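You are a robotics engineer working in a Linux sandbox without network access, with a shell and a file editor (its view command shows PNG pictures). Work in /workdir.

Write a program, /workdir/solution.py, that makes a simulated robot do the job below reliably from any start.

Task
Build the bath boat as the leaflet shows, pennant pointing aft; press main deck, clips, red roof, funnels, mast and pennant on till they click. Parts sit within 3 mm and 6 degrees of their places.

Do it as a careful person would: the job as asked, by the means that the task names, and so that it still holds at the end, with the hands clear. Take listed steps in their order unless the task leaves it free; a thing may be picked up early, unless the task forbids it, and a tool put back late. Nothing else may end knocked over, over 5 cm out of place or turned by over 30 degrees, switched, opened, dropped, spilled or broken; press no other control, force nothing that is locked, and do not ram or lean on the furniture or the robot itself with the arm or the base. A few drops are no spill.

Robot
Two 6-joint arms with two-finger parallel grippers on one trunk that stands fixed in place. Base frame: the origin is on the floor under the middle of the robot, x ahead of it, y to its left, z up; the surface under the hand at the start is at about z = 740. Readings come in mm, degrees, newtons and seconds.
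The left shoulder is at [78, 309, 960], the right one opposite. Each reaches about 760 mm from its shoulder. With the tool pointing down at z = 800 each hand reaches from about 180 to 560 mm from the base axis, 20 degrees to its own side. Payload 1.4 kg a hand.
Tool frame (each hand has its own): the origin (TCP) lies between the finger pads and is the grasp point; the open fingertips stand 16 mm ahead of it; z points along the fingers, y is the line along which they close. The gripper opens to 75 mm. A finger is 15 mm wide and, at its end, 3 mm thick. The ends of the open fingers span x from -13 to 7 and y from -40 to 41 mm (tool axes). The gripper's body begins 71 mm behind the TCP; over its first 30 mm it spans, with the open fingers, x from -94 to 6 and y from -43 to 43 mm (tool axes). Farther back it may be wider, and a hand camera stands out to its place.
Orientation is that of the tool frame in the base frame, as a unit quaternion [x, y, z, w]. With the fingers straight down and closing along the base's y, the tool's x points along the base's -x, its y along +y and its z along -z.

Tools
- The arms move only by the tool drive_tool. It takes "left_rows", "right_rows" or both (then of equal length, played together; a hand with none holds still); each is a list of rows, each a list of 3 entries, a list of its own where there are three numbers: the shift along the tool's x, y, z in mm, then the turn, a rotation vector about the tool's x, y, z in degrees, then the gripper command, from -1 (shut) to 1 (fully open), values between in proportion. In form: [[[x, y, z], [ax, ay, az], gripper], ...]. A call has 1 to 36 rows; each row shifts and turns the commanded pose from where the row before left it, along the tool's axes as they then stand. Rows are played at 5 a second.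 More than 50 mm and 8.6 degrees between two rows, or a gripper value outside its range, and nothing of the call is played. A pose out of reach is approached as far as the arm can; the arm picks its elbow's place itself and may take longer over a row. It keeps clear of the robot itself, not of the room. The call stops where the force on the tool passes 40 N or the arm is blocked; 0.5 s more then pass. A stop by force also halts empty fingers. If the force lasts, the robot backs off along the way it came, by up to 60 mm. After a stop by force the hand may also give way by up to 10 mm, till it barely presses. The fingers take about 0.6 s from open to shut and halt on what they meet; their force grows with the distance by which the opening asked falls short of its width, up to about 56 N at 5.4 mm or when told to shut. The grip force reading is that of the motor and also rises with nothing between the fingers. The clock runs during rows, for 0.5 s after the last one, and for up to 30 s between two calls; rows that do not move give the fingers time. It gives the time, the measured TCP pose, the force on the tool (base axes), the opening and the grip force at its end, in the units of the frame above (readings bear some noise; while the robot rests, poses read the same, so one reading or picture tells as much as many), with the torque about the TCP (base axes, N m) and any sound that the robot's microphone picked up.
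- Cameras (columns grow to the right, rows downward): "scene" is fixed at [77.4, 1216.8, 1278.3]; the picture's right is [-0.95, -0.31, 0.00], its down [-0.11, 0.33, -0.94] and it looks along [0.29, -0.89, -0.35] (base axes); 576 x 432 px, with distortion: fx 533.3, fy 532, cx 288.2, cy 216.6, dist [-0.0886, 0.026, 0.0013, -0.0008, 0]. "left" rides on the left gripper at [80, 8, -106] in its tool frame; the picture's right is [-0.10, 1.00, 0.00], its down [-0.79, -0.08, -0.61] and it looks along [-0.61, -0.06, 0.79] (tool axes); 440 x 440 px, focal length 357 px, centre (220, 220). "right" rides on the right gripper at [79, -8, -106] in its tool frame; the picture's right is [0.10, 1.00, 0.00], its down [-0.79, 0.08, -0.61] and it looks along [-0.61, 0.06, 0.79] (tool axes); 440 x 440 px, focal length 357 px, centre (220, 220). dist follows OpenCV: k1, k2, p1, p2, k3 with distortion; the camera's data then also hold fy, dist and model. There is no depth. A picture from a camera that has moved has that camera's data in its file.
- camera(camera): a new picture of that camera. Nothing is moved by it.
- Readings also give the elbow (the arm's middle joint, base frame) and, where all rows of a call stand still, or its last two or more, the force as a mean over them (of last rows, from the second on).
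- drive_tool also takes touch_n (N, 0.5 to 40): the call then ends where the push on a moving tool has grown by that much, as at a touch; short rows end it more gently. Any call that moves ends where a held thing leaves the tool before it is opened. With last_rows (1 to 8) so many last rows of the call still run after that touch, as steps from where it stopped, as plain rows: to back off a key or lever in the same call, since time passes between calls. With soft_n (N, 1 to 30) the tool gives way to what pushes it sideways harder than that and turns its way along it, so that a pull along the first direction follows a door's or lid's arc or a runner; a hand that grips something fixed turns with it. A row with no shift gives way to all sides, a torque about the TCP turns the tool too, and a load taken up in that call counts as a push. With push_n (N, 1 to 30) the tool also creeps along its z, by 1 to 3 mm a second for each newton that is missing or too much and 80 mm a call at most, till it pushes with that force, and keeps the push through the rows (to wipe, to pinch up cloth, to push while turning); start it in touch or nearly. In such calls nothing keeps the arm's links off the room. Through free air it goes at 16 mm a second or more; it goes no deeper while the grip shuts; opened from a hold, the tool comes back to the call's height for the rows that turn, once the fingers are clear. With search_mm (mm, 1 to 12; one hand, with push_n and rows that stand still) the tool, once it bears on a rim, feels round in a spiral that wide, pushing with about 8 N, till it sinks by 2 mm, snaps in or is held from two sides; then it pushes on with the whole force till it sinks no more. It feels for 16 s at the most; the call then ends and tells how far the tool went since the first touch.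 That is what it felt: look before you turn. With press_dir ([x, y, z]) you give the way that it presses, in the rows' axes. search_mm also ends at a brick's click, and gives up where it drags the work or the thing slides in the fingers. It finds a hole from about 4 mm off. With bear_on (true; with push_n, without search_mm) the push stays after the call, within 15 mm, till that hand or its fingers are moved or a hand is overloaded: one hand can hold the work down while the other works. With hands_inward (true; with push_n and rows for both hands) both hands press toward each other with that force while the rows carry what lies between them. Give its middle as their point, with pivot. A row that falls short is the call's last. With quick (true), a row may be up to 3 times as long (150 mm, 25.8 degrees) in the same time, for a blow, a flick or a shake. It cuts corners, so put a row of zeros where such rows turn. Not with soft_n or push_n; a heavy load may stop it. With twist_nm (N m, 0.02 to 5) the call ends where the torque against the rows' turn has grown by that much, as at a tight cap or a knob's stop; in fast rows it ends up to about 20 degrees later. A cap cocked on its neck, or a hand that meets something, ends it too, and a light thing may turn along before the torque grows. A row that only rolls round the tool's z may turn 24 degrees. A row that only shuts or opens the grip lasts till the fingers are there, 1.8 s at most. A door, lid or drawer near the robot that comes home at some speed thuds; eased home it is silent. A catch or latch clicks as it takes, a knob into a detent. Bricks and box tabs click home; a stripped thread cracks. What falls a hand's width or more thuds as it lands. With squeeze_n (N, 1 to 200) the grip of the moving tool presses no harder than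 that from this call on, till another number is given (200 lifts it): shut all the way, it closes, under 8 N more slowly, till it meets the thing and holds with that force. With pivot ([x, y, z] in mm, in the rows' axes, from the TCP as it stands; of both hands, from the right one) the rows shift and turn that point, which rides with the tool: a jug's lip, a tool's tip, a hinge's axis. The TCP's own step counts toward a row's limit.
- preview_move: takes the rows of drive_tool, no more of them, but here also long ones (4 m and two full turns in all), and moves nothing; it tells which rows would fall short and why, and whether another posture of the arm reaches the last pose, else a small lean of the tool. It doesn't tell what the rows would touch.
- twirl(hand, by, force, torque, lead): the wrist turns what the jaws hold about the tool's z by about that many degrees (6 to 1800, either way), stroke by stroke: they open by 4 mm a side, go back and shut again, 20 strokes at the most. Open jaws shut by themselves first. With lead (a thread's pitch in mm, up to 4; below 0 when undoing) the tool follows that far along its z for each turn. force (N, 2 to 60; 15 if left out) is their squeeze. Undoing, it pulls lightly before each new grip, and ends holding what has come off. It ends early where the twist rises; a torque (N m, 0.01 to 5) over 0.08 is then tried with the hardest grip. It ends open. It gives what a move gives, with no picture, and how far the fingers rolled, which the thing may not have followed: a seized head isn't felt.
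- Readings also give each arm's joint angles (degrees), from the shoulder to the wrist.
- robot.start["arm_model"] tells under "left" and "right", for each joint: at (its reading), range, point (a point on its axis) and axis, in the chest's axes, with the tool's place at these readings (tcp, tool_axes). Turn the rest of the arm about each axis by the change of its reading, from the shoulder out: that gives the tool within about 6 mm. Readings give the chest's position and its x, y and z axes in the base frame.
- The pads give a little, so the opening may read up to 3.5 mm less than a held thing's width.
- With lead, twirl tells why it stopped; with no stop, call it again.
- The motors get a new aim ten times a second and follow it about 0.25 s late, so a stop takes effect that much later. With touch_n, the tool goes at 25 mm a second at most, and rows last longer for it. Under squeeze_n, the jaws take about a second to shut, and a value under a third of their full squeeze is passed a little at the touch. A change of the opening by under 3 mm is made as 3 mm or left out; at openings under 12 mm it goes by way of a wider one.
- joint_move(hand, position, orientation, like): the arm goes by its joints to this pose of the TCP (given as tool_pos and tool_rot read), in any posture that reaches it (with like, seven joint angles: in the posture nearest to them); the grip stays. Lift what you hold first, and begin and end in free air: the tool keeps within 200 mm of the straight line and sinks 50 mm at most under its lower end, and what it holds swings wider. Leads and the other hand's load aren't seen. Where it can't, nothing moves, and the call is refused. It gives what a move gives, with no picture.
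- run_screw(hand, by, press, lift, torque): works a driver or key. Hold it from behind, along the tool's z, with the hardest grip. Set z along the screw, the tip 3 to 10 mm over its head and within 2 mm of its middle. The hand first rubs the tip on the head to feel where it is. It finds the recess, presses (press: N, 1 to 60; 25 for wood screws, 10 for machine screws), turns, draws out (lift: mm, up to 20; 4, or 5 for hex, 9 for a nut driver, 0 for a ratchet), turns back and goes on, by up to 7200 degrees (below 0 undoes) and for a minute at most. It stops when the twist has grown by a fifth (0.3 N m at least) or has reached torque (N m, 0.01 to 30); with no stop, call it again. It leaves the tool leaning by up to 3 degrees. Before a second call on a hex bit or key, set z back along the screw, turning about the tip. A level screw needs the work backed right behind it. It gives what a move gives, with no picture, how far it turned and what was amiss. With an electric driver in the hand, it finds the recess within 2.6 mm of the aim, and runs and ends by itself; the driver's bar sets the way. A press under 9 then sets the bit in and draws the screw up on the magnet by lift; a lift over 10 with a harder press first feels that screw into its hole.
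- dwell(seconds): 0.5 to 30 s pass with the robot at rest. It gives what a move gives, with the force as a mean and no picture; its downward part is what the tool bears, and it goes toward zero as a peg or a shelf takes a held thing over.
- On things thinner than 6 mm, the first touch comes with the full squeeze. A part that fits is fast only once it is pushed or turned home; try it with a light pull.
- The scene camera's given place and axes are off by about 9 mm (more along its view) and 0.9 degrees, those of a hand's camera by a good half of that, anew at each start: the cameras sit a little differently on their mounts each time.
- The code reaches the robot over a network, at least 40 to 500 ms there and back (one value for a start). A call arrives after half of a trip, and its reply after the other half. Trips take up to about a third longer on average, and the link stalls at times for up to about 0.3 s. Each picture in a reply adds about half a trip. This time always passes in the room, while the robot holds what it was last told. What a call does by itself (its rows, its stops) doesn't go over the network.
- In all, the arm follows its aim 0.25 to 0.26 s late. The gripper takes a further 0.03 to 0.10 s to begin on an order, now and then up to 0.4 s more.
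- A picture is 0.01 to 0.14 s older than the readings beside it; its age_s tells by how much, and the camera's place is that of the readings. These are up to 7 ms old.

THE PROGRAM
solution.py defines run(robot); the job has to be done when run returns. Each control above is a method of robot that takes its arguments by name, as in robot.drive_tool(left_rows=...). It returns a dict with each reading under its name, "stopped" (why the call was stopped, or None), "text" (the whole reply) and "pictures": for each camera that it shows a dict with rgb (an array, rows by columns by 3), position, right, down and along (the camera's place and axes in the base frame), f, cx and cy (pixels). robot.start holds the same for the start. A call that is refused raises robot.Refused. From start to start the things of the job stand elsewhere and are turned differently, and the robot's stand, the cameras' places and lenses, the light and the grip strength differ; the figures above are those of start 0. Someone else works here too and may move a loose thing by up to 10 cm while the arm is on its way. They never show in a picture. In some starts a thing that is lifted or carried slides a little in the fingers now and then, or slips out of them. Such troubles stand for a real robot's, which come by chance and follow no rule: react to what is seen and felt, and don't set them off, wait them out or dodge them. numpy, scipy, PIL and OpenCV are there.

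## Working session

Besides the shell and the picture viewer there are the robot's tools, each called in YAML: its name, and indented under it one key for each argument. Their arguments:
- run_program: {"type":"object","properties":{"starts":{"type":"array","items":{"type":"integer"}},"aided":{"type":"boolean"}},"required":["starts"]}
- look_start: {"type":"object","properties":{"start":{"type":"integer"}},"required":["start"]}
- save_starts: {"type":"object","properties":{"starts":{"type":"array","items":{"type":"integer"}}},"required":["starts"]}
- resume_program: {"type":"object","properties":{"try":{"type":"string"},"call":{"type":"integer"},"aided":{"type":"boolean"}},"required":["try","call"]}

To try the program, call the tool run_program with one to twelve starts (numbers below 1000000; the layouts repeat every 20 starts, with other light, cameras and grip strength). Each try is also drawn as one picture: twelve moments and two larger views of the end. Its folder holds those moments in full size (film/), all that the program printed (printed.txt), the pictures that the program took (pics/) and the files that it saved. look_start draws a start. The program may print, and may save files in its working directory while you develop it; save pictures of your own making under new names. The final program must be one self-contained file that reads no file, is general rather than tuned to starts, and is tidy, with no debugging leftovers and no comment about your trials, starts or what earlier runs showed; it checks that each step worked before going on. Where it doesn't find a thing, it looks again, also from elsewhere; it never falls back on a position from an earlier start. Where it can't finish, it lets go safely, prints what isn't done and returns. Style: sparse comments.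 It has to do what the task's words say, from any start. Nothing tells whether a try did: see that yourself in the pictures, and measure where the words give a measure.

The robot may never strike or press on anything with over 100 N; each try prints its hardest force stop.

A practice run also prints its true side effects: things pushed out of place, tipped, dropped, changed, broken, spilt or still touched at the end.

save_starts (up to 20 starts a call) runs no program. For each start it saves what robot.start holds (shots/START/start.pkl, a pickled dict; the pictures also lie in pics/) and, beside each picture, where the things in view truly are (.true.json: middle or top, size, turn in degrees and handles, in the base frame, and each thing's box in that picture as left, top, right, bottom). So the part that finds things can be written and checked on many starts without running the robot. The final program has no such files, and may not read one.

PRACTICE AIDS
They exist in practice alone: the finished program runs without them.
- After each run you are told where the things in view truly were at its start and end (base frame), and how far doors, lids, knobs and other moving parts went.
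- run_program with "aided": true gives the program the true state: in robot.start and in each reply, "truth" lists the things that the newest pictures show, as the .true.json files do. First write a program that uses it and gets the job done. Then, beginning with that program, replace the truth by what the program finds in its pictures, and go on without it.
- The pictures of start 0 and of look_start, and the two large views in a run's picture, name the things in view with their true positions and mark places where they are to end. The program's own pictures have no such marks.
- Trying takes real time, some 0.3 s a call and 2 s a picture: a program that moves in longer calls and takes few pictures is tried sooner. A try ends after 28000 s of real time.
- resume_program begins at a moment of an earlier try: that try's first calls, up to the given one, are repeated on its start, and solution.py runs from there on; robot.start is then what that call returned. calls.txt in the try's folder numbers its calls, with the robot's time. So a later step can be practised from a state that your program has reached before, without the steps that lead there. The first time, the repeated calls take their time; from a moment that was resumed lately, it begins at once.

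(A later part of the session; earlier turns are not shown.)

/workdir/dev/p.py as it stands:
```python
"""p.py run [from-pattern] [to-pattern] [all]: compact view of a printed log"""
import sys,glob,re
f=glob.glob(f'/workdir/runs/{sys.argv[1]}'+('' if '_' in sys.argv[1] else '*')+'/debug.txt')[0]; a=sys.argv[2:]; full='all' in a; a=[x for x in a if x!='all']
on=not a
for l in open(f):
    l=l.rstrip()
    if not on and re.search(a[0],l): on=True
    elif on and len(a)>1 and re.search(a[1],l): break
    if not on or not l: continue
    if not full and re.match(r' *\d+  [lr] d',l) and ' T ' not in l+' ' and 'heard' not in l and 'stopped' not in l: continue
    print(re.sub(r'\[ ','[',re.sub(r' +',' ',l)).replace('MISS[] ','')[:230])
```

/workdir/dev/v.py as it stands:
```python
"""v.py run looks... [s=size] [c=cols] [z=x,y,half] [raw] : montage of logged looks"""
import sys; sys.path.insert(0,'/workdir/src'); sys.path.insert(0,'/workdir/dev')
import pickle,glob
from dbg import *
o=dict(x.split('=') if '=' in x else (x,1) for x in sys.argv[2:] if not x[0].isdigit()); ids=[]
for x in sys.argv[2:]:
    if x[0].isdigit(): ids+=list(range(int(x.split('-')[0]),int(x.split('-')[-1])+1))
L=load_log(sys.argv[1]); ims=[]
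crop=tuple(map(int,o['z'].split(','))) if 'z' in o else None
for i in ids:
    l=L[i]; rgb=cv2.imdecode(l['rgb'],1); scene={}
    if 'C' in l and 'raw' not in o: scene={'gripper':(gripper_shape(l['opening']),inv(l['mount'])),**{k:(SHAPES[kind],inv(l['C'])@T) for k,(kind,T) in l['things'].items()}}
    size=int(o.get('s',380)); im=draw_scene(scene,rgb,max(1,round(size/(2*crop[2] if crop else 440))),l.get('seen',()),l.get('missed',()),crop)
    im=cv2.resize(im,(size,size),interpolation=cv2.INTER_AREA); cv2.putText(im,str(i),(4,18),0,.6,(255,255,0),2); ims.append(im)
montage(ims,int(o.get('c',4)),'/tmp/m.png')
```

run_program:
  starts: [18,19,20,21,22,23,36,52]

```text
start 18: the program ran to its end; ended at 920 s after 670 calls; force stops 0; side effects: none; picture: runs/030_start18/film.png
truly, at the start (base frame, mm): boat hull middle [514.0, 57.0, 762.0], turned -86.0 degrees; ballast weight middle [438.0, 450.0, 755.0], turned -91.0 degrees; clockwork motor middle [437.0, 365.0, 757.0], turned -91.0 degrees; paddle wheel middle [463.0, 272.0, 775.0], turned -91.0 degrees; saloon cabin middle [515.0, 449.0, 760.0], turned -91.0 degrees; sun deck middle [653.0, -173.0, 757.0], turned -91.0 degrees; wheelhouse middle [652.0, -268.0, 758.0], turned -91.0 degrees; life ring middle [577.0, -342.0, 749.0], turned -91.0 degrees; funnel crown middle [504.0, -151.0, 752.0], turned -91.0 degrees; funnel crown middle [503.0, -211.0, 752.0], turned -91.0 degrees; blue sailor middle [429.0, -331.0, 767.0], turned -91.0 degrees; orange sailor middle [430.0, -246.0, 767.0], turned -91.0 degrees; boat deck middle [641.0, 361.0, 755.0], turned -91.0 degrees; axle clip middle [544.0, 383.0, 756.0], turned -91.0 degrees; axle clip middle [544.0, 323.0, 756.0], turned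 -91.0 degrees; wheelhouse roof middle [652.0, -343.0, 751.0], turned -91.0 degrees
truly, at the end (base frame, mm): boat hull middle [369.0, 49.0, 762.0], turned -89.0 degrees; paddle wheel middle [366.0, 177.0, 770.0], turned -89.0 degrees; saloon cabin middle [368.0, 59.0, 794.0], turned -89.0 degrees; sun deck middle [369.0, 59.0, 816.0], turned -89.0 degrees; wheelhouse middle [369.0, 39.0, 829.0], turned -88.0 degrees; life ring middle [368.0, 81.0, 820.0], turned -89.0 degrees; funnel crown middle [342.0, -6.0, 842.0], turned -90.0 degrees; funnel crown middle [398.0, -5.0, 842.0], turned -89.0 degrees; blue sailor middle [339.0, 125.0, 801.0], turned -89.0 degrees; green sailor middle [395.0, 126.0, 801.0], turned -89.0 degrees; orange sailor middle [370.0, -37.0, 801.0], turned -89.0 degrees; boat deck middle [369.0, 28.0, 785.0], turned -89.0 degrees; axle clip middle [406.0, 178.0, 784.0], turned -88.0 degrees; wheelhouse roof middle [369.0, 39.0, 843.0], turned -88.0 degrees; funnel middle [342.0, -6.0, 812.0], turned -89.0 degrees; funnel middle [398.0, -5.0, 812.0], turned -90.0 degrees
425 slip green sailor [-3.1  0.   1.4  0.  -1.5 -0. ]
670 The boat is built.
named 21 calls 670 looks 189 real 1142 cpu 156

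start 19: the program ran to its end; ended at 1041 s after 739 calls; force stops 0; side effects: none; picture: runs/030_start19/film.png
truly, at the start (base frame, mm): boat hull middle [516.0, 52.0, 762.0], turned -90.0 degrees; ballast weight middle [424.0, 448.0, 755.0], turned -89.0 degrees; clockwork motor middle [425.0, 363.0, 757.0], turned -89.0 degrees; paddle wheel middle [454.0, 271.0, 775.0], turned -89.0 degrees; saloon cabin middle [501.0, 449.0, 760.0], turned -89.0 degrees; sun deck middle [655.0, -168.0, 757.0], turned -89.0 degrees; wheelhouse middle [657.0, -263.0, 758.0], turned -89.0 degrees; life ring middle [583.0, -340.0, 749.0], turned -89.0 degrees; funnel crown middle [505.0, -151.0, 752.0], turned -89.0 degrees; funnel crown middle [506.0, -211.0, 752.0], turned -89.0 degrees; blue sailor middle [435.0, -332.0, 767.0], turned -89.0 degrees; green sailor middle [433.0, -162.0, 767.0], turned -89.0 degrees; orange sailor middle [434.0, -247.0, 767.0], turned -89.0 degrees; boat deck middle [630.0, 365.0, 755.0], turned -89.0 degrees; axle clip middle [532.0, 385.0, 756.0], turned -89.0 degrees; axle clip middle [533.0, 325.0, 756.0], turned -89.0 degrees
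truly, at the end (base frame, mm): boat hull middle [358.0, 44.0, 762.0], turned -89.0 degrees; saloon cabin middle [357.0, 54.0, 794.0], turned -89.0 degrees; sun deck middle [358.0, 54.0, 816.0], turned -89.0 degrees; wheelhouse middle [359.0, 34.0, 829.0], turned -89.0 degrees; life ring middle [358.0, 76.0, 820.0], turned -90.0 degrees; funnel crown middle [387.0, -10.0, 842.0], turned -89.0 degrees; funnel crown middle [331.0, -11.0, 842.0], turned -88.0 degrees; blue sailor middle [328.0, 120.0, 801.0], turned -89.0 degrees; green sailor middle [385.0, 121.0, 801.0], turned -88.0 degrees; orange sailor middle [359.0, -43.0, 801.0], turned -88.0 degrees; boat deck middle [358.0, 23.0, 785.0], turned -89.0 degrees; axle clip middle [396.0, 172.0, 784.0], turned -88.0 degrees; wheelhouse roof middle [359.0, 34.0, 843.0], turned -89.0 degrees; funnel middle [331.0, -11.0, 812.0], turned -86.0 degrees; funnel middle [387.0, -10.0, 812.0], turned -89.0 degrees; deck tray middle [537.0, 365.0, 763.0], turned -89.0 degrees
57 slip motor [ 0.1 -0.  -0.2  0.1  3.2  0. ]
622 Trouble: the starboard funnel does not sit right
739 The boat is built.
named 21 calls 739 looks 206 real 1368 cpu 192

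start 20: the program ran to its end; ended at 1062 s after 643 calls; force stops 1, the hardest at 42 N; side effects: none; picture: runs/030_start20/film.png
truly, at the start (base frame, mm): boat hull middle [522.0, 53.0, 762.0], turned -91.0 degrees; ballast weight middle [423.0, 450.0, 755.0], turned -90.0 degrees; clockwork motor middle [423.0, 365.0, 757.0], turned -90.0 degrees; paddle wheel middle [450.0, 272.0, 775.0], turned -90.0 degrees; saloon cabin middle [500.0, 450.0, 760.0], turned -90.0 degrees; sun deck middle [645.0, -170.0, 757.0], turned -90.0 degrees; wheelhouse middle [645.0, -265.0, 758.0], turned -90.0 degrees; life ring middle [570.0, -340.0, 749.0], turned -90.0 degrees; funnel crown middle [495.0, -150.0, 752.0], turned -90.0 degrees; funnel crown middle [495.0, -210.0, 752.0], turned -90.0 degrees; blue sailor middle [423.0, -330.0, 767.0], turned -90.0 degrees; green sailor middle [423.0, -160.0, 767.0], turned -90.0 degrees; orange sailor middle [423.0, -245.0, 767.0], turned -90.0 degrees; boat deck middle [627.0, 363.0, 755.0], turned -90.0 degrees; axle clip middle [530.0, 385.0, 756.0], turned -90.0 degrees; axle clip middle [530.0, 325.0, 756.0], turned -90.0 degrees
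truly, at the end (base frame, mm): boat hull middle [366.0, 47.0, 762.0], turned -90.0 degrees; paddle wheel middle [365.0, 174.0, 770.0], turned -90.0 degrees; saloon cabin middle [366.0, 58.0, 794.0], turned -90.0 degrees; sun deck middle [367.0, 59.0, 816.0], turned -90.0 degrees; wheelhouse middle [368.0, 39.0, 829.0], turned -90.0 degrees; life ring middle [367.0, 80.0, 820.0], turned -90.0 degrees; funnel crown middle [338.0, -8.0, 842.0], turned -90.0 degrees; funnel crown middle [394.0, -8.0, 842.0], turned -90.0 degrees; blue sailor middle [337.0, 124.0, 801.0], turned -89.0 degrees; green sailor middle [394.0, 124.0, 801.0], turned -91.0 degrees; orange sailor middle [365.0, -39.0, 801.0], turned -90.0 degrees; boat deck middle [366.0, 26.0, 785.0], turned -90.0 degrees; axle clip middle [405.0, 175.0, 784.0], turned -89.0 degrees; wheelhouse roof middle [368.0, 39.0, 843.0], turned -90.0 degrees; funnel middle [338.0, -7.0, 812.0], turned -90.0 degrees; funnel middle [394.0, -7.0, 812.0], turned -90.0 degrees
47 moved ['ballast 2[-268.5  536.     0.2]']
224 stop stopped in row 3 (left hand): the force on the tool passed its limit a
643 The boat is built.
named 21 calls 643 looks 186 real 1259 cpu 146

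start 21: the program ran to its end; ended at 1095 s after 657 calls; force stops 0; side effects: none; picture: runs/030_start21/film.png
truly, at the start (base frame, mm): boat hull middle [532.0, 59.0, 762.0], turned -88.0 degrees; ballast weight middle [423.0, 450.0, 755.0], turned -90.0 degrees; clockwork motor middle [423.0, 365.0, 757.0], turned -90.0 degrees; paddle wheel middle [450.0, 272.0, 775.0], turned -90.0 degrees; saloon cabin middle [500.0, 450.0, 760.0], turned -90.0 degrees; sun deck middle [645.0, -170.0, 757.0], turned -90.0 degrees; wheelhouse middle [645.0, -265.0, 758.0], turned -90.0 degrees; life ring middle [570.0, -340.0, 749.0], turned -90.0 degrees; funnel crown middle [495.0, -150.0, 752.0], turned -90.0 degrees; funnel crown middle [495.0, -210.0, 752.0], turned -90.0 degrees; blue sailor middle [423.0, -330.0, 767.0], turned -90.0 degrees; green sailor middle [423.0, -160.0, 767.0], turned -90.0 degrees; orange sailor middle [423.0, -245.0, 767.0], turned -90.0 degrees; boat deck middle [627.0, 363.0, 755.0], turned -90.0 degrees; axle clip middle [530.0, 385.0, 756.0], turned -90.0 degrees; axle clip middle [530.0, 325.0, 756.0], turned -90.0 degrees
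truly, at the end (base frame, mm): boat hull middle [362.0, 49.0, 762.0], turned -89.0 degrees; paddle wheel middle [360.0, 176.0, 770.0], turned -89.0 degrees; saloon cabin middle [363.0, 59.0, 794.0], turned -89.0 degrees; sun deck middle [363.0, 59.0, 816.0], turned -89.0 degrees; wheelhouse middle [364.0, 40.0, 829.0], turned -90.0 degrees; life ring middle [362.0, 81.0, 820.0], turned -89.0 degrees; funnel crown middle [335.0, -6.0, 842.0], turned -89.0 degrees; funnel crown middle [391.0, -5.0, 842.0], turned -89.0 degrees; blue sailor middle [333.0, 124.0, 801.0], turned -90.0 degrees; green sailor middle [389.0, 125.0, 801.0], turned -90.0 degrees; orange sailor middle [363.0, -37.0, 801.0], turned -90.0 degrees; boat deck middle [362.0, 28.0, 785.0], turned -89.0 degrees; axle clip middle [400.0, 177.0, 784.0], turned -89.0 degrees; axle clip middle [320.0, 176.0, 784.0], turned -89.0 degrees; wheelhouse roof middle [364.0, 40.0, 843.0], turned -90.0 degrees; funnel middle [335.0, -6.0, 812.0], turned -90.0 degrees
104 stop stopped in row 3 (left hand): the held thing left the tool; the comman
104 Trouble: the deck slipped out of the fingers
105 stop stopped in row 1 (left hand): the held thing left the tool; the comman
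421 slip green sailor [-2.7 -0.   0.9  0.1 -2.5 -0. ]
657 The boat is built.
named 21 calls 657 looks 187 real 1232 cpu 129

start 22: the program ran to its end; ended at 931 s after 661 calls; force stops 0; side effects: none; picture: runs/030_start22/film.png
truly, at the start (base frame, mm): boat hull middle [567.0, 56.0, 762.0], turned -96.0 degrees; ballast weight middle [423.0, 450.0, 755.0], turned -90.0 degrees; clockwork motor middle [423.0, 365.0, 757.0], turned -90.0 degrees; paddle wheel middle [450.0, 272.0, 775.0], turned -90.0 degrees; saloon cabin middle [500.0, 450.0, 760.0], turned -90.0 degrees; sun deck middle [645.0, -170.0, 757.0], turned -90.0 degrees; wheelhouse middle [645.0, -265.0, 758.0], turned -90.0 degrees; life ring middle [570.0, -340.0, 749.0], turned -90.0 degrees; funnel crown middle [495.0, -150.0, 752.0], turned -90.0 degrees; funnel crown middle [495.0, -210.0, 752.0], turned -90.0 degrees; blue sailor middle [423.0, -330.0, 767.0], turned -90.0 degrees; green sailor middle [423.0, -160.0, 767.0], turned -90.0 degrees; orange sailor middle [423.0, -245.0, 767.0], turned -90.0 degrees; boat deck middle [627.0, 363.0, 755.0], turned -90.0 degrees; axle clip middle [530.0, 385.0, 756.0], turned -90.0 degrees; axle clip middle [530.0, 325.0, 756.0], turned -90.0 degrees
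truly, at the end (base frame, mm): boat hull middle [368.0, 48.0, 762.0], turned -89.0 degrees; paddle wheel middle [367.0, 176.0, 770.0], turned -90.0 degrees; saloon cabin middle [369.0, 58.0, 794.0], turned -89.0 degrees; sun deck middle [369.0, 59.0, 816.0], turned -89.0 degrees; wheelhouse middle [370.0, 40.0, 829.0], turned -89.0 degrees; life ring middle [369.0, 81.0, 820.0], turned -92.0 degrees; funnel crown middle [341.0, -7.0, 842.0], turned -90.0 degrees; funnel crown middle [397.0, -6.0, 842.0], turned -88.0 degrees; blue sailor middle [339.0, 124.0, 801.0], turned -90.0 degrees; green sailor middle [395.0, 125.0, 801.0], turned -88.0 degrees; orange sailor middle [370.0, -38.0, 801.0], turned -89.0 degrees; boat deck middle [369.0, 27.0, 785.0], turned -89.0 degrees; axle clip middle [406.0, 176.0, 784.0], turned -88.0 degrees; axle clip middle [326.0, 175.0, 784.0], turned -89.0 degrees; wheelhouse roof middle [370.0, 40.0, 843.0], turned -89.0 degrees; funnel middle [341.0, -7.0, 812.0], turned -89.0 degrees
401 slip green sailor [-2.4  0.1  1.6 -0.  -1.2  0. ]
661 The boat is built.
named 21 calls 661 looks 190 real 1174 cpu 165

start 23: the program ran to its end; ended at 949 s after 744 calls; force stops 0; side effects: none; picture: runs/030_start23/film.png
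truly, at the start (base frame, mm): boat hull middle [534.0, 57.0, 762.0], turned -90.0 degrees; ballast weight middle [423.0, 450.0, 755.0], turned -90.0 degrees; clockwork motor middle [423.0, 365.0, 757.0], turned -90.0 degrees; paddle wheel middle [450.0, 272.0, 775.0], turned -90.0 degrees; saloon cabin middle [500.0, 450.0, 760.0], turned -90.0 degrees; sun deck middle [645.0, -170.0, 757.0], turned -90.0 degrees; wheelhouse middle [645.0, -265.0, 758.0], turned -90.0 degrees; life ring middle [570.0, -340.0, 749.0], turned -90.0 degrees; funnel crown middle [495.0, -150.0, 752.0], turned -90.0 degrees; funnel crown middle [495.0, -210.0, 752.0], turned -90.0 degrees; blue sailor middle [423.0, -330.0, 767.0], turned -90.0 degrees; green sailor middle [423.0, -160.0, 767.0], turned -90.0 degrees; orange sailor middle [423.0, -245.0, 767.0], turned -90.0 degrees; boat deck middle [627.0, 363.0, 755.0], turned -90.0 degrees; axle clip middle [530.0, 385.0, 756.0], turned -90.0 degrees; axle clip middle [530.0, 325.0, 756.0], turned -90.0 degrees
truly, at the end (base frame, mm): boat hull middle [372.0, 41.0, 762.0], turned -89.0 degrees; paddle wheel middle [369.0, 169.0, 770.0], turned -89.0 degrees; saloon cabin middle [372.0, 51.0, 794.0], turned -89.0 degrees; sun deck middle [372.0, 51.0, 816.0], turned -89.0 degrees; wheelhouse middle [372.0, 31.0, 829.0], turned -88.0 degrees; life ring middle [371.0, 74.0, 820.0], turned -86.0 degrees; funnel crown middle [345.0, -14.0, 842.0], turned -89.0 degrees; funnel crown middle [401.0, -13.0, 842.0], turned -88.0 degrees; blue sailor middle [343.0, 117.0, 801.0], turned -89.0 degrees; green sailor middle [399.0, 118.0, 801.0], turned -89.0 degrees; orange sailor middle [374.0, -45.0, 801.0], turned -88.0 degrees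; boat deck middle [372.0, 20.0, 785.0], turned -89.0 degrees; axle clip middle [329.0, 168.0, 785.0], turned -89.0 degrees; axle clip middle [409.0, 169.0, 784.0], turned -88.0 degrees; wheelhouse roof middle [372.0, 31.0, 843.0], turned -88.0 degrees; funnel middle [401.0, -13.0, 812.0], turned -89.0 degrees
196 off port clip [ 0.1 -2.1  1.3 -8.6 -0.  -0. ]
238 heard pop
744 The boat is built.
named 21 calls 744 looks 198 real 1214 cpu 180

start 36: the program ran to its end; ended at 917 s after 751 calls; force stops 0; side effects: none; picture: runs/030_start36/film.png
truly, at the start (base frame, mm): boat hull middle [518.0, 57.0, 762.0], turned -90.0 degrees; ballast weight middle [405.0, 449.0, 755.0], turned -89.0 degrees; clockwork motor middle [406.0, 364.0, 757.0], turned -89.0 degrees; paddle wheel middle [434.0, 272.0, 775.0], turned -89.0 degrees; saloon cabin middle [482.0, 450.0, 760.0], turned -89.0 degrees; sun deck middle [634.0, -169.0, 757.0], turned -89.0 degrees; wheelhouse middle [635.0, -264.0, 758.0], turned -89.0 degrees; life ring middle [561.0, -339.0, 749.0], turned -89.0 degrees; funnel crown middle [484.0, -150.0, 752.0], turned -89.0 degrees; funnel crown middle [484.0, -210.0, 752.0], turned -89.0 degrees; green sailor middle [412.0, -161.0, 767.0], turned -89.0 degrees; orange sailor middle [412.0, -246.0, 767.0], turned -89.0 degrees; boat deck middle [610.0, 365.0, 755.0], turned -89.0 degrees; axle clip middle [513.0, 385.0, 756.0], turned -89.0 degrees; axle clip middle [513.0, 325.0, 756.0], turned -89.0 degrees; wheelhouse roof middle [636.0, -339.0, 751.0], turned -89.0 degrees
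truly, at the end (base frame, mm): boat hull middle [363.0, 54.0, 762.0], turned -89.0 degrees; paddle wheel middle [361.0, 181.0, 770.0], turned -90.0 degrees; saloon cabin middle [363.0, 64.0, 794.0], turned -90.0 degrees; sun deck middle [363.0, 64.0, 816.0], turned -90.0 degrees; wheelhouse middle [364.0, 44.0, 829.0], turned -90.0 degrees; life ring middle [363.0, 86.0, 820.0], turned -90.0 degrees; funnel crown middle [336.0, -1.0, 842.0], turned -90.0 degrees; funnel crown middle [391.0, -1.0, 842.0], turned -89.0 degrees; blue sailor middle [334.0, 130.0, 801.0], turned -90.0 degrees; green sailor middle [390.0, 130.0, 801.0], turned -90.0 degrees; orange sailor middle [364.0, -32.0, 801.0], turned -89.0 degrees; boat deck middle [363.0, 33.0, 785.0], turned -90.0 degrees; axle clip middle [401.0, 182.0, 784.0], turned -89.0 degrees; axle clip middle [321.0, 181.0, 784.0], turned -90.0 degrees; wheelhouse roof middle [364.0, 44.0, 843.0], turned -90.0 degrees; funnel middle [335.0, -1.0, 812.0], turned -89.0 degrees
305 moved ['sun deck 8[-15.5  -4.1  -1.8]']
308 moved ['sun deck 8[-10.9  -2.9  -0.4]']
316 slip sun deck [ 4.2  0.1 -3.  -0.1  2.5 -0.2]
455 slip green sailor [-2.5  0.1  1.7 -0.6 -1.5  0.3]
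751 The boat is built.
named 21 calls 751 looks 205 real 1136 cpu 145

start 52: the program ran to its end; ended at 1173 s after 742 calls; force stops 0; side effects: none; picture: runs/030_start52/film.png
truly, at the start (base frame, mm): boat hull middle [555.0, 63.0, 762.0], turned -97.0 degrees; ballast weight middle [415.0, 449.0, 755.0], turned -89.0 degrees; clockwork motor middle [416.0, 364.0, 757.0], turned -89.0 degrees; paddle wheel middle [445.0, 272.0, 775.0], turned -89.0 degrees; saloon cabin middle [492.0, 450.0, 760.0], turned -89.0 degrees; sun deck middle [647.0, -167.0, 757.0], turned -89.0 degrees; wheelhouse middle [648.0, -262.0, 758.0], turned -89.0 degrees; life ring middle [575.0, -339.0, 749.0], turned -89.0 degrees; funnel crown middle [497.0, -150.0, 752.0], turned -89.0 degrees; funnel crown middle [498.0, -210.0, 752.0], turned -89.0 degrees; green sailor middle [425.0, -161.0, 767.0], turned -89.0 degrees; orange sailor middle [426.0, -246.0, 767.0], turned -89.0 degrees; boat deck middle [620.0, 366.0, 755.0], turned -89.0 degrees; axle clip middle [524.0, 326.0, 756.0], turned -89.0 degrees; wheelhouse roof middle [650.0, -337.0, 751.0], turned -89.0 degrees; funnel middle [572.0, -149.0, 778.0], turned -89.0 degrees
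truly, at the end (base frame, mm): boat hull middle [363.0, 48.0, 762.0], turned -88.0 degrees; paddle wheel middle [359.0, 176.0, 770.0], turned -88.0 degrees; saloon cabin middle [362.0, 58.0, 794.0], turned -87.0 degrees; sun deck middle [363.0, 59.0, 816.0], turned -87.0 degrees; wheelhouse middle [364.0, 39.0, 829.0], turned -87.0 degrees; life ring middle [362.0, 81.0, 820.0], turned -84.0 degrees; funnel crown middle [393.0, -6.0, 842.0], turned -88.0 degrees; funnel crown middle [337.0, -8.0, 842.0], turned -88.0 degrees; blue sailor middle [332.0, 122.0, 801.0], turned -88.0 degrees; green sailor middle [388.0, 125.0, 801.0], turned -87.0 degrees; orange sailor middle [366.0, -39.0, 801.0], turned -87.0 degrees; boat deck middle [364.0, 27.0, 785.0], turned -88.0 degrees; axle clip middle [318.0, 174.0, 784.0], turned -88.0 degrees; axle clip middle [398.0, 177.0, 784.0], turned -87.0 degrees; wheelhouse roof middle [364.0, 39.0, 843.0], turned -87.0 degrees; funnel middle [337.0, -8.0, 812.0], turned -87.0 degrees
55 slip motor [-0.9  0.1 -0.4 -0.   3.2 -0.4]
320 Trouble: the life ring does not sit right
357 slip wheelhouse [ 2.3  0.   2.8  0.   0.5 -0.1]
450 slip green sailor [-3.2  0.   0.7  0.3 -1.6 -0.1]
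742 The boat is built.
named 21 calls 742 looks 201 real 1438 cpu 186
```

```bash
cd /workdir; cat > dev/q.sh <<'E'
#!/bin/bash
# q.sh RUN from to : contact rows, own poses and troubles only
python3 /workdir/dev/p.py "$1" "$2" "$3" $4 | sed -E 's/LOOK#([0-9]+)\+? ([lr]) .* (slip|rel|own)/LOOK#\1 \2 \3/' | grep -vE 'rel \[[-0-9. ]+ [-0-9.]+ [2-9][0-9]\.' | grep -E ' T |rel|own|grasp|PLACED|SKIP|!!!|heard|stopped|=====' | cut -c1-165
E
chmod +x dev/q.sh; dev/q.sh 030_start23 '===== port clip' '===== cabin' all | grep -vE 'rel \[[-0-9. ]+ [-0-9.]+ 1[0-9]\.'
```

```text
===== port clip call 146 t 184.3
 grasp clip 6 left yaw 0 pitch 10 spin 0 at [0. 3.5 10. ] gap 1.3 cost 5.7 thing [522.8 329.2 746.8] -89.7 tilt 1 0.4s
 161 LOOK#53 r hull:72 deck:66 funne:87 green:66 funne:80 crown:91 0.7s
 174 l d[0.2 0.7 -7.1] e[0.2 0.6 1. ] F[-1 0 1] o24.8 T rel [-0.5 3.2 3.5 0.3 0.1 -0.1]
 175 l d[-1.9 -0.1 -0.7] e[0.4 0.3 -0.1] F[2 -1 0] o24.8 rel [-0.4 1.3 2.8 0.3 -0. -0.1]
 176 l d[-0.5 -0.9 -0.2] e[0.4 -0.6 -0.1] F[5 -1 -2] o24.8 rel [0.5 1. 2.6 0.6 -0.1 -0.2]
 177 l d[-0.1 0. -0.2] e[0.6 -0.3 -0.2] F[3 -1 -1] o24.8 rel [0.5 0.9 2.4 0.6 -0. -0.1]
 178 l d[-0.2 0.1 -0.3] e[0.4 -0.2 -0.5] F[2 0 0] o24.8 rel [0.4 0.7 2.1 0.7 -0.1 -0.2]
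 179 l d[0. 0. 0.8] e[0.5 -0.3 0.4] F[2 -1 0] o24.8 rel [0.4 0.7 2.9 0.7 -0.1 -0.2]
 180 l d[-0.1 0.6 -2.3] e[-0.1 0.6 3.6] F[-1 0 9] o24.8 T rel [-0.2 0.7 0.6 0.8 -0.1 -0.1]
 181 LOOK#56 l rel [0.2 0.7 1.1 1. -0.2 0.3] 1.3s
 182 l d[-0.7 0.8 -0.4] e[3.3 -1.5 5.5] F[1 0 12] o24.8 T rel [-0.6 -0.1 0.7 0.8 -0.1 0.3]
 183 l d[-0.3 -0.3 -0.4] e[4.4 -2.7 6.9] F[-1 0 15] o24.8 T rel [-0.4 -0.3 0.3 0.9 0. 0.3]
 184 l d[0.2 0.3 -1.5] e[5.9 -3.4 7.3] F[0 0 17] o24.8 T rel [-0.8 -0.1 -1.2 1. 0. 0.3] {'heard': 'snap'}
 185 l d[0.9 -0.6 1.7] e[0.7 0.4 1.2] F[-2 0 3] o24.8 T rel [-0.1 0.8 0.5 1.1 -0.1 0.4]
 189 LOOK#57 l own[0.2 -1.2 0.3 -7.7 -0.4 -0. ] 0.4s
 193 LOOK#58 l own[0.2 -1.8 0.8 -8.6 -0. 0.2] 0.5s
 196 LOOK#59 r own[0.1 -2.1 1.3 -8.6 -0. -0. ] 0.5s
 PLACED port clip [0.1 -2.1 1.3 -8.6 -0. -0. ] click True hull [365.5 44.5 740.5] -89.4
===== starboard clip call 196 t 246.8
 grasp clip 5 left yaw 0 pitch 10 spin 0 at [0. 0. 10.] gap 1.2 cost 5.1 thing [523. 389.5 746.8] -89.7 tilt 0 0.2s
 211 LOOK#64 r hull:66 deck:68 funne:89 green:62 funne:82 crown:91 0.8s
 224 l d[-0.5 0.5 -6.9] e[-0.5 0.5 0.8] F[0 0 1] o24.8 T rel [-0.7 -2.2 3.3 0. -0.1 0.4]
 225 l d[0.9 0.5 0.4] e[-0.6 1. 0.9] F[-2 1 0] o24.8 rel [-1.2 -1.3 3.7 0.1 -0.1 0.5]
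 226 l d[0. -1. -1.4] e[-0.9 -0.2 -0.7] F[-2 2 1] o24.8 rel [-0.3 -1.3 2.3 -0.1 0. 0.4]
 227 l d[1.2 0.3 0.2] e[0.3 0.5 -0. ] F[-3 1 0] o24.8 rel [-0.5 -0.2 2.5 -0.1 0. 0.5]
 228 l d[-0.3 -0. -1.7] e[-0.3 0. 3.8] F[-3 1 13] o24.8 T rel [-0.6 -0.5 0.8 -0.3 0.1 0.4]
 229 LOOK#67 l rel [0.3 0.9 1.4 -0.2 0. 0. ] 0.4s
 230 l d[-0.3 0.7 -0.3] e[2.7 -2.8 4.3] F[0 -1 14] o24.8 T rel [-0.3 0.7 1.1 -0. 0. -0. ]
 231 l d[-0.1 0.3 -0.5] e[3.6 -3.6 5.1] F[-2 0 19] o24.8 T rel [-0.6 0.5 0.6 -0.1 0. 0.1]
 232 l d[-0.5 -0.4 -0.4] e[4.1 -5.1 5.9] F[0 0 23] o24.8 T rel [-0.3 -0. 0.2 -0.2 0.3 0. ]
 233 l d[-1.2 1.2 -1. ] e[3.9 -5.1 6.1] F[0 0 25] o24.8 T rel [-1.5 -1.3 -0.8 -0.2 0.3 0. ]
 234 l d[-0.1 0.5 -0.4] e[4.8 -5.7 6.9] F[-2 -1 26] o24.8 T rel [-2. -1.5 -1.3 -0.5 0.4 0.2]
 235 l d[-0.7 0.7 -0.4] e[5.2 -6. 7.7] F[0 -1 27] o24.8 T rel [-2.8 -2.3 -1.7 -0.6 0.4 0.2]
 236 l d[-0.6 -0. -0.9] e[5.6 -7.2 8. ] F[0 -1 28] o24.8 T rel [-2.9 -2.9 -2.6 -0.8 0.6 0.2]
 237 l d[-0.6 0.9 -1.8] e[6.1 -7.4 7.4] F[-1 -1 28] o24.8 T rel [-3.8 -3.6 -4.4 -0.8 0.6 0.2] {'heard': 'snap'}
 238 l d[3.8 -2.8 5.4] e[0. -0.1 3. ] F[-2 1 12] o24.8 T rel [-0.5 0.4 1. -0.2 -0.1 0.1] {'heard': 'pop'}
 242 LOOK#68 l own[0.2 0.8 1.3 -0.1 0. 0.1] 0.4s
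 PLACED starboard clip [0.2 0.8 1.3 -0.1 0. 0.1] click True hull [365.3 44.1 740.5] -89.1
```

```bash
cd /workdir; dev/q.sh 030_start20 '===== starboard clip' '===== cabin' all | grep -vE 'rel \[[-0-9. ]+ [-0-9.]+ 1[0-9]\.'; python3 dev/p.py 030_start20 'LOOK#1[3-9] ' '===== ballast' | cut -c1-200 | grep -E 'LOOK|grasp' | head -12
```

```text
===== starboard clip call 186 t 315.8
 grasp clip 5 left yaw 0 pitch 10 spin 0 at [0. 0. 10.] gap 1.1 cost 5.1 thing [530.8 386.7 746.5] -90.1 tilt 0 0.1s
 200 LOOK#62 r hull:75 deck:78 funne:89 green:76 crown:93 funne:96 0.5s
 209 l d[1.4 -0.1 -8.3] e[1.3 -0.3 0.2] F[-1 1 3] o25.1 T rel [0.2 -1.2 2.6 -0. 0.2 0.1]
 210 l d[0.3 0.2 0. ] e[-0.6 0.1 0. ] F[-3 0 4] o25.1 rel [-0.1 -1. 2.6 -0.1 0.4 0.1]
 211 l d[0.4 -0.1 -0.1] e[-0.3 -0. -0.1] F[-2 1 4] o25.1 rel [-0.1 -0.7 2.5 -0.5 0.5 0.2]
 212 l d[0.1 0. 0.4] e[-0.4 0.1 0.3] F[-3 1 0] o25.1 rel [-0.1 -0.6 2.9 -0.5 0.5 0.2]
 213 l d[-0.6 0.3 -1.5] e[-0.6 0.3 4.4] F[-2 0 15] o25.1 T rel [-0.4 -1.3 1.4 -0.6 0.4 0.2]
 214 LOOK#65 l rel [0.1 0.4 1.9 -0.4 0.4 -0.1] 0.7s
 215 l d[-0.5 -0. -0.4] e[1.9 -2. 4.6] F[-1 0 19] o25.1 T rel [0.1 -0. 1.6 -0.3 0.4 -0.2]
 216 l d[0. 0.7 -0.4] e[2.8 -2.1 5.5] F[0 -1 21] o25.1 T rel [-0.5 0.1 1.2 -0.1 0.4 -0.1]
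 217 l d[-0.5 0.1 -0.4] e[3.1 -2.7 6.2] F[0 -1 24] o25.1 T rel [-0.6 -0.4 0.8 0.1 0.3 -0.1]
 218 l d[-0.6 0.1 -0.4] e[3.3 -3.3 7. ] F[-1 0 26] o25.1 T rel [-0.8 -1.1 0.3 -0.2 0.4 -0.1]
 219 l d[-0.5 0.6 -1.6] e[3.7 -3.4 6.7] F[-1 0 27] o25.1 T rel [-1.5 -1.7 -1.2 -0.4 0.5 -0. ]
 220 l d[-1.3 0.7 -1.4] e[3.3 -3.4 6.4] F[-2 0 28] o25.1 T rel [-2.3 -3. -2.7 -0.7 0.6 0.1]
 221 l d[-0.4 0.2 -0.4] e[3.8 -3.9 7.2] F[-2 0 27] o25.1 T rel [-2.6 -3.6 -3.1 -0.9 0.8 0. ]
 222 l d[-0.6 0.3 -0.5] e[4. -4.3 7.8] F[0 -1 30] o25.1 T rel [-2.9 -4.1 -3.6 -0.8 0.8 0.1]
 223 l d[-0.3 -0.5 -0.4] e[4.5 -5.5 8.5] F[-3 1 34] o25.1 T rel [-2.5 -4.6 -4.1 -1. 0.9 0. ]
 224 l d[3.6 -2.5 5.1] e[9.2 -8.8 15. ] F[1 0 40] o25.1 T rel [0.3 -0.5 1.1 -0.1 0.2 -0.1] stopped:stopped in row 3 (left hand): the force on the tool passed its lim
 225 l d[0.2 0.3 -0.5] e[-0.5 -0. 1.1] F[-1 0 24] o25.1 T rel [-0.1 -0.5 0.6 -0.6 0.5 -0.1] {'stops so far': '1, the hardest at 42 N'}
 226 l d[-2.1 1.2 -2.8] e F[0 1 17] o38.9 T {'stops so far': '1, the hardest at 42 N'}
 229 LOOK#66 l own[0. 0.5 0.8 -0.1 -0. 0.1] 0.5s
 grasp clip 5 left yaw -90 pitch 10 spin 0 at [2.7 0. 17.5] gap 4.6 cost 2.5 thing [326.5 175.4 775.7] -89.6 tilt 0 0.6s
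 233 LOOK#68 l hull:87 deck:73 wheel:49 clip:69 clip:75 crown:93 0.5s
 236 l d[0.4 -0.3 -4.8] e[0.1 -0.3 3.6] F[-2 1 13] o0.0 T {'stops so far': '1, the hardest at 42 N'}
 237 l d[-0.2 -0. -0.1] e[3.6 -0.9 3.7] F[1 0 14] o0.0 T {'stops so far': '1, the hardest at 42 N'}
 238 l d[-0.2 -0. -0.3] e[5. -1.1 4.6] F[0 0 17] o0.0 T {'stops so far': '1, the hardest at 42 N'}
 239 l d[-0.2 0.7 -0.6] e[6.3 -0.6 5.2] F[-1 0 20] o0.0 T {'stops so far': '1, the hardest at 42 N'}
 240 l d[-0.8 0.2 -0.6] e[7. -0.6 5.8] F[1 0 22] o0.0 T {'stops so far': '1, the hardest at 42 N'}
 241 l d[0. 0.3 -0.3] e[8.5 -0.5 6.7] F[-1 0 24] o0.0 T {'stops so far': '1, the hardest at 42 N'}
 242 l d[-2. -0.1 -1.8] e[8.1 -0.8 6.1] F[1 0 24] o0.0 T {'heard': 'snap', 'stops so far': '1, the hardest at 42 N'}
 245 LOOK#69 l own[-0.1 -0.2 1.5 -0. 0.2 0.6] 0.8s
 PLACED starboard clip [-0.1 -0.2 1.5 -0. 0.2 0.6] click True hull [366.1 47.9 740.7] -89.9
 32 LOOK#13 l deck:87 motor:83 cabin:83 clip:64 clip:84 hull:80 wheel:73 FOUND['hull 0', 'wheel 4'] 1.4s
 34 LOOK#14 l hull:73 funne:79 balla:39 funne:88 wheel:79 0.4s
 grasp hull 0 left yaw -1 pitch 15 spin 0 at [-98.6 0. 33. ] gap 26.9 cost 2.0 thing [523.5 56.5 740. ] -90.6 tilt 0 0.0s
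 36 LOOK#15 l hull:79 deck:90 0.4s
 39 LOOK#16 l hull:79 deck:89 0.4s
 45 LOOK#17 l hull:78 wheel:65 1.0s
 grasp motor 1 left yaw 0 pitch 0 spin 0 at [0. 0. 10.] gap 3.2 cost 3.7 thing [422.5 367.5 744.9] -89.6 tilt 1 0.2s
 47 LOOK#18 l deck:85 wheel:72 cabin:73 motor:85 clip:67 clip:76 balla:75 MOVED['ballast 2[-268.5 536. 0.2]'] 1.0s
 50 LOOK#19 l wheel:58 motor:69 cabin:82 balla:52 clip:73 clip:72 1.0s
 53 LOOK#20 l motor:76 deck:91 wheel:70 cabin:94 balla:68 clip:68 clip:74 1.0s
 55 LOOK#21 l motor:67 hull:70 0.6s
 57 LOOK#22 l motor:62 hull:71 rel [0.6 1.8 29.2 0.2 -0.1 0. ] 0.7s
```

```bash
cd /workdir; dev/q.sh 030_start19 '===== starboard funnel' '===== pennant' all | grep -vE 'rel \[[-0-9. ]+ [-0-9.]+ 1[0-9]\.' | grep -v ' r hull' | head -60; echo;  dev/q.sh 030_start52 '===== life ring' '===== wheelh'  | head -40; echo; python3 dev/p.py 030_start36 '===== sun deck' '===== life' all | cut -c1-170 | head -22
```

```text
===== starboard funnel call 570 t 793.5
 grasp funnel 17 right yaw 45 pitch 25 spin 0 at [0. 0. 38.] gap 8.7 cost 5.0 thing [580.5 -148.5 744.3] -90.0 tilt 0 0.4s
 575 LOOK#162 r funne:75 crown:63 0.2s
 589 r d[0.3 0.6 -7.1] e[0.3 0.4 0.9] F[1 1 1] o19.0 T rel [-0.8 0.6 5.9 -0. 0.3 -0.3]
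 590 r d[0.4 0.6 -5.5] e[0.7 1.1 3.6] F[-1 -2 10] o19.0 T rel [-1.5 1.1 0.5 0.1 0.4 -0.3]
 591 LOOK#167 r rel [-1.1 1.1 1. 0.1 0.6 -0.2] 1.3s
 592 r d[-0.6 -0.6 -1. ] e[11.3 12.9 9.5] F[0 0 13] o19.0 T rel [-0.4 0.2 -0. -0.1 0.5 -0.2]
 593 r d[-1.6 0.1 -0.6] e[14.2 18.2 12.4] F[-1 -2 16] o19.0 T rel [-0.3 -1.5 -0.7 -0.3 0.3 0.1]
 594 r d[-0.4 -1.5 -0.7] e[18.4 21.9 15. ] F[0 0 18] o19.0 T rel [1.3 -1.9 -1.4 -0.4 0.1 -0.1]
 595 r d[-1.5 -0.8 -1.6] e[21.5 26.4 16.4] F[-1 -1 21] o19.0 T rel [2.4 -4. -3.1 -1. -0.3 -0. ]
 596 r d[-1.8 -0.6 -1.5] e[24.3 31.1 17.8] F[0 0 23] o19.0 T rel [3.1 -5.7 -4.6 -0.9 -0.5 0.2]
 597 r d[-0.5 -1.3 -1.2] e[28.5 35. 19.2] F[1 1 24] o19.0 T rel [4.5 -6.4 -5.8 -1.1 -0.5 0.2]
 598 r d[-1.2 -0.6 -2.1] e[32. 39.7 19.5] F[3 3 24] o19.0 T rel [5.2 -7.7 -7.9 -1.3 -0.6 0.3]
 599 r d[7.3 5.6 7.4] e[0.6 1.3 5.6] F[-4 -5 15] o19.0 T rel [-1.4 0.9 -0.3 0.1 0.4 -0.1]
 604 LOOK#168 r own[-0.7 0.1 1.1 0.3 0.2 -0. ] 1.2s
 grasp funnel 17 right yaw 60 pitch 10 spin 0 at [-2.3 1.3 65.9] gap 12.9 cost 1.9 thing [330.2 -9. 781.7] -89.5 tilt 1 0.2s
 622 LOOK#171 r own[-0.8 0.2 1.7 0.2 0.3 -0. ] 0.9s
!!!!! 622 Trouble: the starboard funnel does not sit right
===== starboard funnel call 622 t 868.7
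 grasp funnel 17 left yaw -89 pitch 10 spin 0 at [0. 0. 24.] gap 6.4 cost 1.9 thing [330.2 -9.3 782.4] -89.5 tilt 1 0.8s
 625 LOOK#172 l own[-0.9 0.4 1.1 0.1 0.1 -0. ] 0.7s
 627 LOOK#173 l own[-0.8 0.3 1.1 0. 0.1 -0. ] 0.9s
 630 LOOK#174 l own[-0.8 0.3 1.1 -0. 0. 0. ] 1.7s
 635 LOOK#176 l funne:79 hull:93 deck:52 roof:87 sun:76 funne:75 mast:83 orang:72 crown:93 crown:93 0.5s
 641 l d[0.5 -0.2 -7.3] e[0.6 -0.1 0.9] F[0 0 1] o19.0 T rel [-0.2 0.4 5.8 0. 0.2 -0.3]
 642 l d[0.1 0.5 -6.1] e[0.7 0.4 2.7] F[0 -1 8] o19.0 T rel [-0.6 0.7 -0.3 0.2 0.2 -0.3]
 643 LOOK#179 l rel [0.3 -0.2 0.9 0.3 -0.1 -0.3] 1.6s
 644 l d[0.1 0.5 -0.8] e[1.5 -0.6 5.4] F[1 -2 12] o19.0 T rel [-0.2 -0.1 0.1 0.2 -0. -0.3]
 645 l d[-0.4 -0.1 -0.7] e[1.7 -0.9 7. ] F[2 -2 16] o19.0 T rel [-0.1 -0.5 -0.6 0.2 0.1 -0.3]
 646 l d[0.6 0.3 -0.5] e[2.8 -0.8 8.7] F[0 -1 18] o19.0 T rel [-0.5 -0.1 -1.1 -0. 0.1 -0.3]
 647 l d[-0.2 0.1 -0.4] e[3.3 -0.9 10.4] F[1 -1 21] o19.0 T rel [-0.6 -0.3 -1.5 -0. 0.1 -0.3]
 648 l d[-0.2 0.6 -1.3] e[3.6 -0.7 11.3] F[0 -1 23] o19.0 T rel [-1. -0.5 -2.8 -0.1 -0.1 -0.3] {'heard': 'snap'}
 649 l d[1.2 -0.8 2.7] e[0.8 -0.1 0.7] F[-1 2 1] o19.0 T rel [0.1 0.6 -0.1 -0.1 -0.4 -0.2]
 654 LOOK#180 l own[-0. 0.1 0.1 -0.1 -0.5 0. ] 0.6s
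 PLACED starboard funnel [-0. 0.1 0.1 -0.1 -0.5 0. ] click True hull [357.7 44.9 741.4] -89.4

===== life ring call 287 t 450.7
 grasp life ring 9 right yaw -30 pitch 10 spin 0 at [0. 0. 2.8] gap 1.3 cost 6.2 thing [573.9 -343. 744.6] -89.8 tilt 0 2.0s
 308 r d[-0.2 -0.1 -6.9] e[-0.3 -0. 2.1] F[-3 -3 0] o31.3 T rel [-0.4 0.6 8.2 0.1 0.1 -0.4]
 309 r d[-0.4 0.3 -8.1] e[-0.7 0.3 3. ] F[-4 -5 2] o31.3 T rel [-0.8 0.2 0. -0. -0. -0.3]
 310 LOOK#88 r rel [-0.2 1. -0.4 0.1 -0.1 -0.3] 2.0s
 311 r d[-0.7 0.4 0.8] e[-0.6 0.2 1.1] F[0 0 0] o31.3 T rel [-0.6 0.3 0.4 0.1 -0.1 -0.4]
 315 LOOK#89 r own[2.4 -2.3 -0.1 0. 0.4 -0. ] 2.1s
 317 LOOK#90 r own[2.2 -2.3 0.1 -0.3 -0.1 -0. ] 1.1s
 320 LOOK#91 l own[2.2 -2.2 0. -0.3 0. -0. ] 1.5s
!!!!! 320 Trouble: the life ring does not sit right
===== life ring call 320 t 511.8
 grasp life ring 9 left yaw -88 pitch 5 spin 0 at [0. 0. 2.8] gap 2.1 cost 4.3 thing [360.1 75.8 816.1] -88.3 tilt 0 2.3s
 322 LOOK#92 l own[1.6 -0.7 -1.2 -1.6 -0.3 -0. ] 2.3s
 325 LOOK#93 l own[1.6 -0.7 -1.2 -1.6 -0.3 -0. ] 1.2s
 333 LOOK#96 l rel [1. 0.7 19.2 0. -0.3 -0.1] 1.4s
 336 l d[0.1 -0.7 -7.5] e[0.3 -0.6 0.4] F[0 0 1] o31.3 T rel [0.8 0.5 6.4 -0.1 -0.1 -0. ]
 337 l d[0.1 -0. -7.5] e[0.3 -0.7 1.9] F[-1 1 4] o31.3 T rel [0.9 0.4 -1.1 -0.2 -0.1 0. ]
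 338 LOOK#97 l rel [1.2 0. -0.8 0. -0.1 -0.1] 1.3s
 339 l d[0.7 0.5 0.2] e[0.6 -0.5 0.3] F[1 -2 3] o31.3 T rel [0.7 0.8 -0.6 0. -0. -0. ]
 343 LOOK#98 l own[0.5 -0. -0.3 -0.4 0.1 0. ] 1.4s
 PLACED life ring [0.5 -0. -0.3 -0.4 0.1 0. ] click False hull [362.9 43.2 741.2] -88.4

===== sun deck call 300 t 354.9
 grasp sun deck 8 right yaw 0 pitch 30 spin 0 at [20. 0. 15.] gap 3.8 cost 4.6 thing [633.2 -173. 744.6] -90.0 tilt 0 0.0s
 301 l d[-68.5 317.9 63.6] e[-0.9 1.1 -3.9] F[2 0 1] o74.6
 302 r d[320.4 185.7 -61.5] e[-2.3 3.3 2. ] F[-8 -2 0] o74.9
 303 LOOK#86 r sun:87 wheel:94 0.3s
 304 r d[4.8 -6.1 -45. ] e[2.1 -0.5 1.7] F[-4 0 2] o41.0
 305 LOOK#87 r sun:75 wheel:92 funne:72 funne:86 MOVED['sun deck 8[-15.5 -4.1 -1.8]'] 0.4s
 306 r d[-19.8 -5.8 -26.4] e[-2.7 -0.9 -3.2] F[4 2 -1] o41.0
 307 r d[2.1 1.3 -20.1] e[-0.6 -0.5 2. ] F[-1 0 2] o41.0
 308 LOOK#88 r funne:78 sun:72 funne:71 wheel:90 MOVED['sun deck 8[-10.9 -2.9 -0.4]'] 0.4s
 309 r d[-4.6 -1.4 -0.2] e[7.4 1.6 3.7] F[6 2 3] o41.0
 310 r d[-4.7 -1.3 0. ] e[2.8 -0.2 3.1] F[5 1 0] o41.0
 311 r d[-1.2 1.1 -1.1] e[0.8 1.1 1. ] F[-3 -1 3] o41.0
 312 r d[0.2 -0.7 -0.2] e[1.8 0.2 1.5] F[-3 -1 4] o41.0
 313 r d[-0.3 0.7 -0.1] e[1. 0.8 1. ] F[3 1 5] o41.0
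 314 r d[-0.6 -0.1 0.2] e F[4 1 5] o26.2
 315 r d[-5.5 -2.6 20.7] e[-5.2 -2.7 -9.9] F[2 0 -1] o25.9
 316 LOOK#89 r sun:76 funne:76 funne:59 mast:74 wheel:90 roof:80 slip[4.2 0.1 -3. -0.1 2.5 -0.2] 0.3s
 317 r d[-237.7 244.1 88.3] e[-6.2 0.6 3.5] F[-1 0 0] o25.9 rel [0.2 -8.6 47.9 -2.2 -0.6 0.3]
 318 LOOK#90 r sun:75 hull:95 deck:81 cabin:94 wheel:92 funne:94 clip:82 rel [1.5 -9.1 45.2 -2.4 -1.1 -0. ] 0.6s
 319 r d[8.5 1. -31.6] e[0.4 -0. 2.3] F[-1 0 2] o25.9 rel [-0.3 1.2 14.2 0.4 0.1 -0.3]
 320 LOOK#91 r sun:74 hull:83 deck:79 cabin:89 funne:89 clip:83 rel [0. 0.5 13.1 0.4 -0.1 -0.2] 0.6s
```

```bash
cd /workdir; sed -i "s/grep -E ' T |rel/grep -E ' T( |\$)|rel/" dev/q.sh; python3 dev/p.py 030_start19 ' 604 LOOK' '!!!!!' all | cut -c1-130;  python3 dev/v.py 030_start19 167 168 170 171 s=400 c=4 raw
```

```text
 604 LOOK#168 r hull:69 deck:79 sun:47 cabin:60 roof:75 mast:84 wheel:68 wheel:86 funne:83 funne:83 orang:79 blue:77 life:46 green
 grasp funnel 17 right yaw 60 pitch 10 spin 0 at [-2.3 1.3 65.9] gap 12.9 cost 1.9 thing [330.2 -9. 781.7] -89.5 tilt 1 0.2s
 605 r d[6.3 5.5 7.3] e[0.6 -0.1 1. ] F[-3 -3 -1] o74.5
 606 LOOK#169 r hull:81 deck:66 sun:46 cabin:63 roof:75 wheel:73 wheel:89 funne:83 orang:75 funne:85 mast:83 blue:80 life:44 green
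 607 r d[-2.7 2.9 -24.4] e[-0.3 0.5 0.3] F[0 0 1] o0.0
 608 LOOK#170 r hull:79 deck:71 sun:47 cabin:47 roof:71 wheel:63 mast:86 wheel:80 funne:79 orang:75 funne:83 blue:75 clip:89 0.8s
 609 r d[-0.3 0.3 -3. ] e[-0.2 -0. 0.3] F[0 0 0] o0.0
 610 r d[-0.2 0.4 -6.1] e[-0.4 0.2 3.6] F[1 1 10] o0.0 T
 611 r d[-1.5 -2.6 -0.9] e[2.3 1.9 5.4] F[-1 -1 11] o0.0 T
 612 r d[-1.8 -1.4 -0.7] e[2.3 2.1 6.7] F[-1 -1 14] o0.0 T
 613 r d[-0.9 0.1 -0.5] e[3.1 3.9 8.3] F[0 -1 18] o0.0 T
 614 r d[0.5 -0.8 -0.5] e[5.4 4.8 10. ] F[1 1 22] o0.0 T
 615 r d[-1.1 -0.9 -1. ] e[6. 5.5 10.9] F[0 0 24] o0.0 T
 616 r d[-1. -0.4 -0.9] e[6.8 6.8 12.1] F[1 1 25] o0.0 T
 617 r d[0.3 -0.7 -1.2] e[8.8 7.8 12.9] F[1 1 27] o0.0 T
 618 r d[-0.7 -0.2 -2.3] e[9.8 9.3 12.6] F[0 0 27] o0.0 T
 619 r d[-0.8 -0.6 -0.8] e[10.8 10.5 13.8] F[1 2 29] o0.0 T
 620 r d[7.5 7.2 46. ] e[0.1 0.3 -2.2] F[1 0 -1] o0.0
 621 r d[-0.6 -0.4 -2.1] e[-0.6 -0.1 0.9] F[4 4 0] o74.9
 622 LOOK#171 r hull:81 deck:67 sun:49 cabin:61 roof:77 wheel:71 wheel:89 funne:84 orang:76 funne:84 mast:85 blue:76 life:39 green
```

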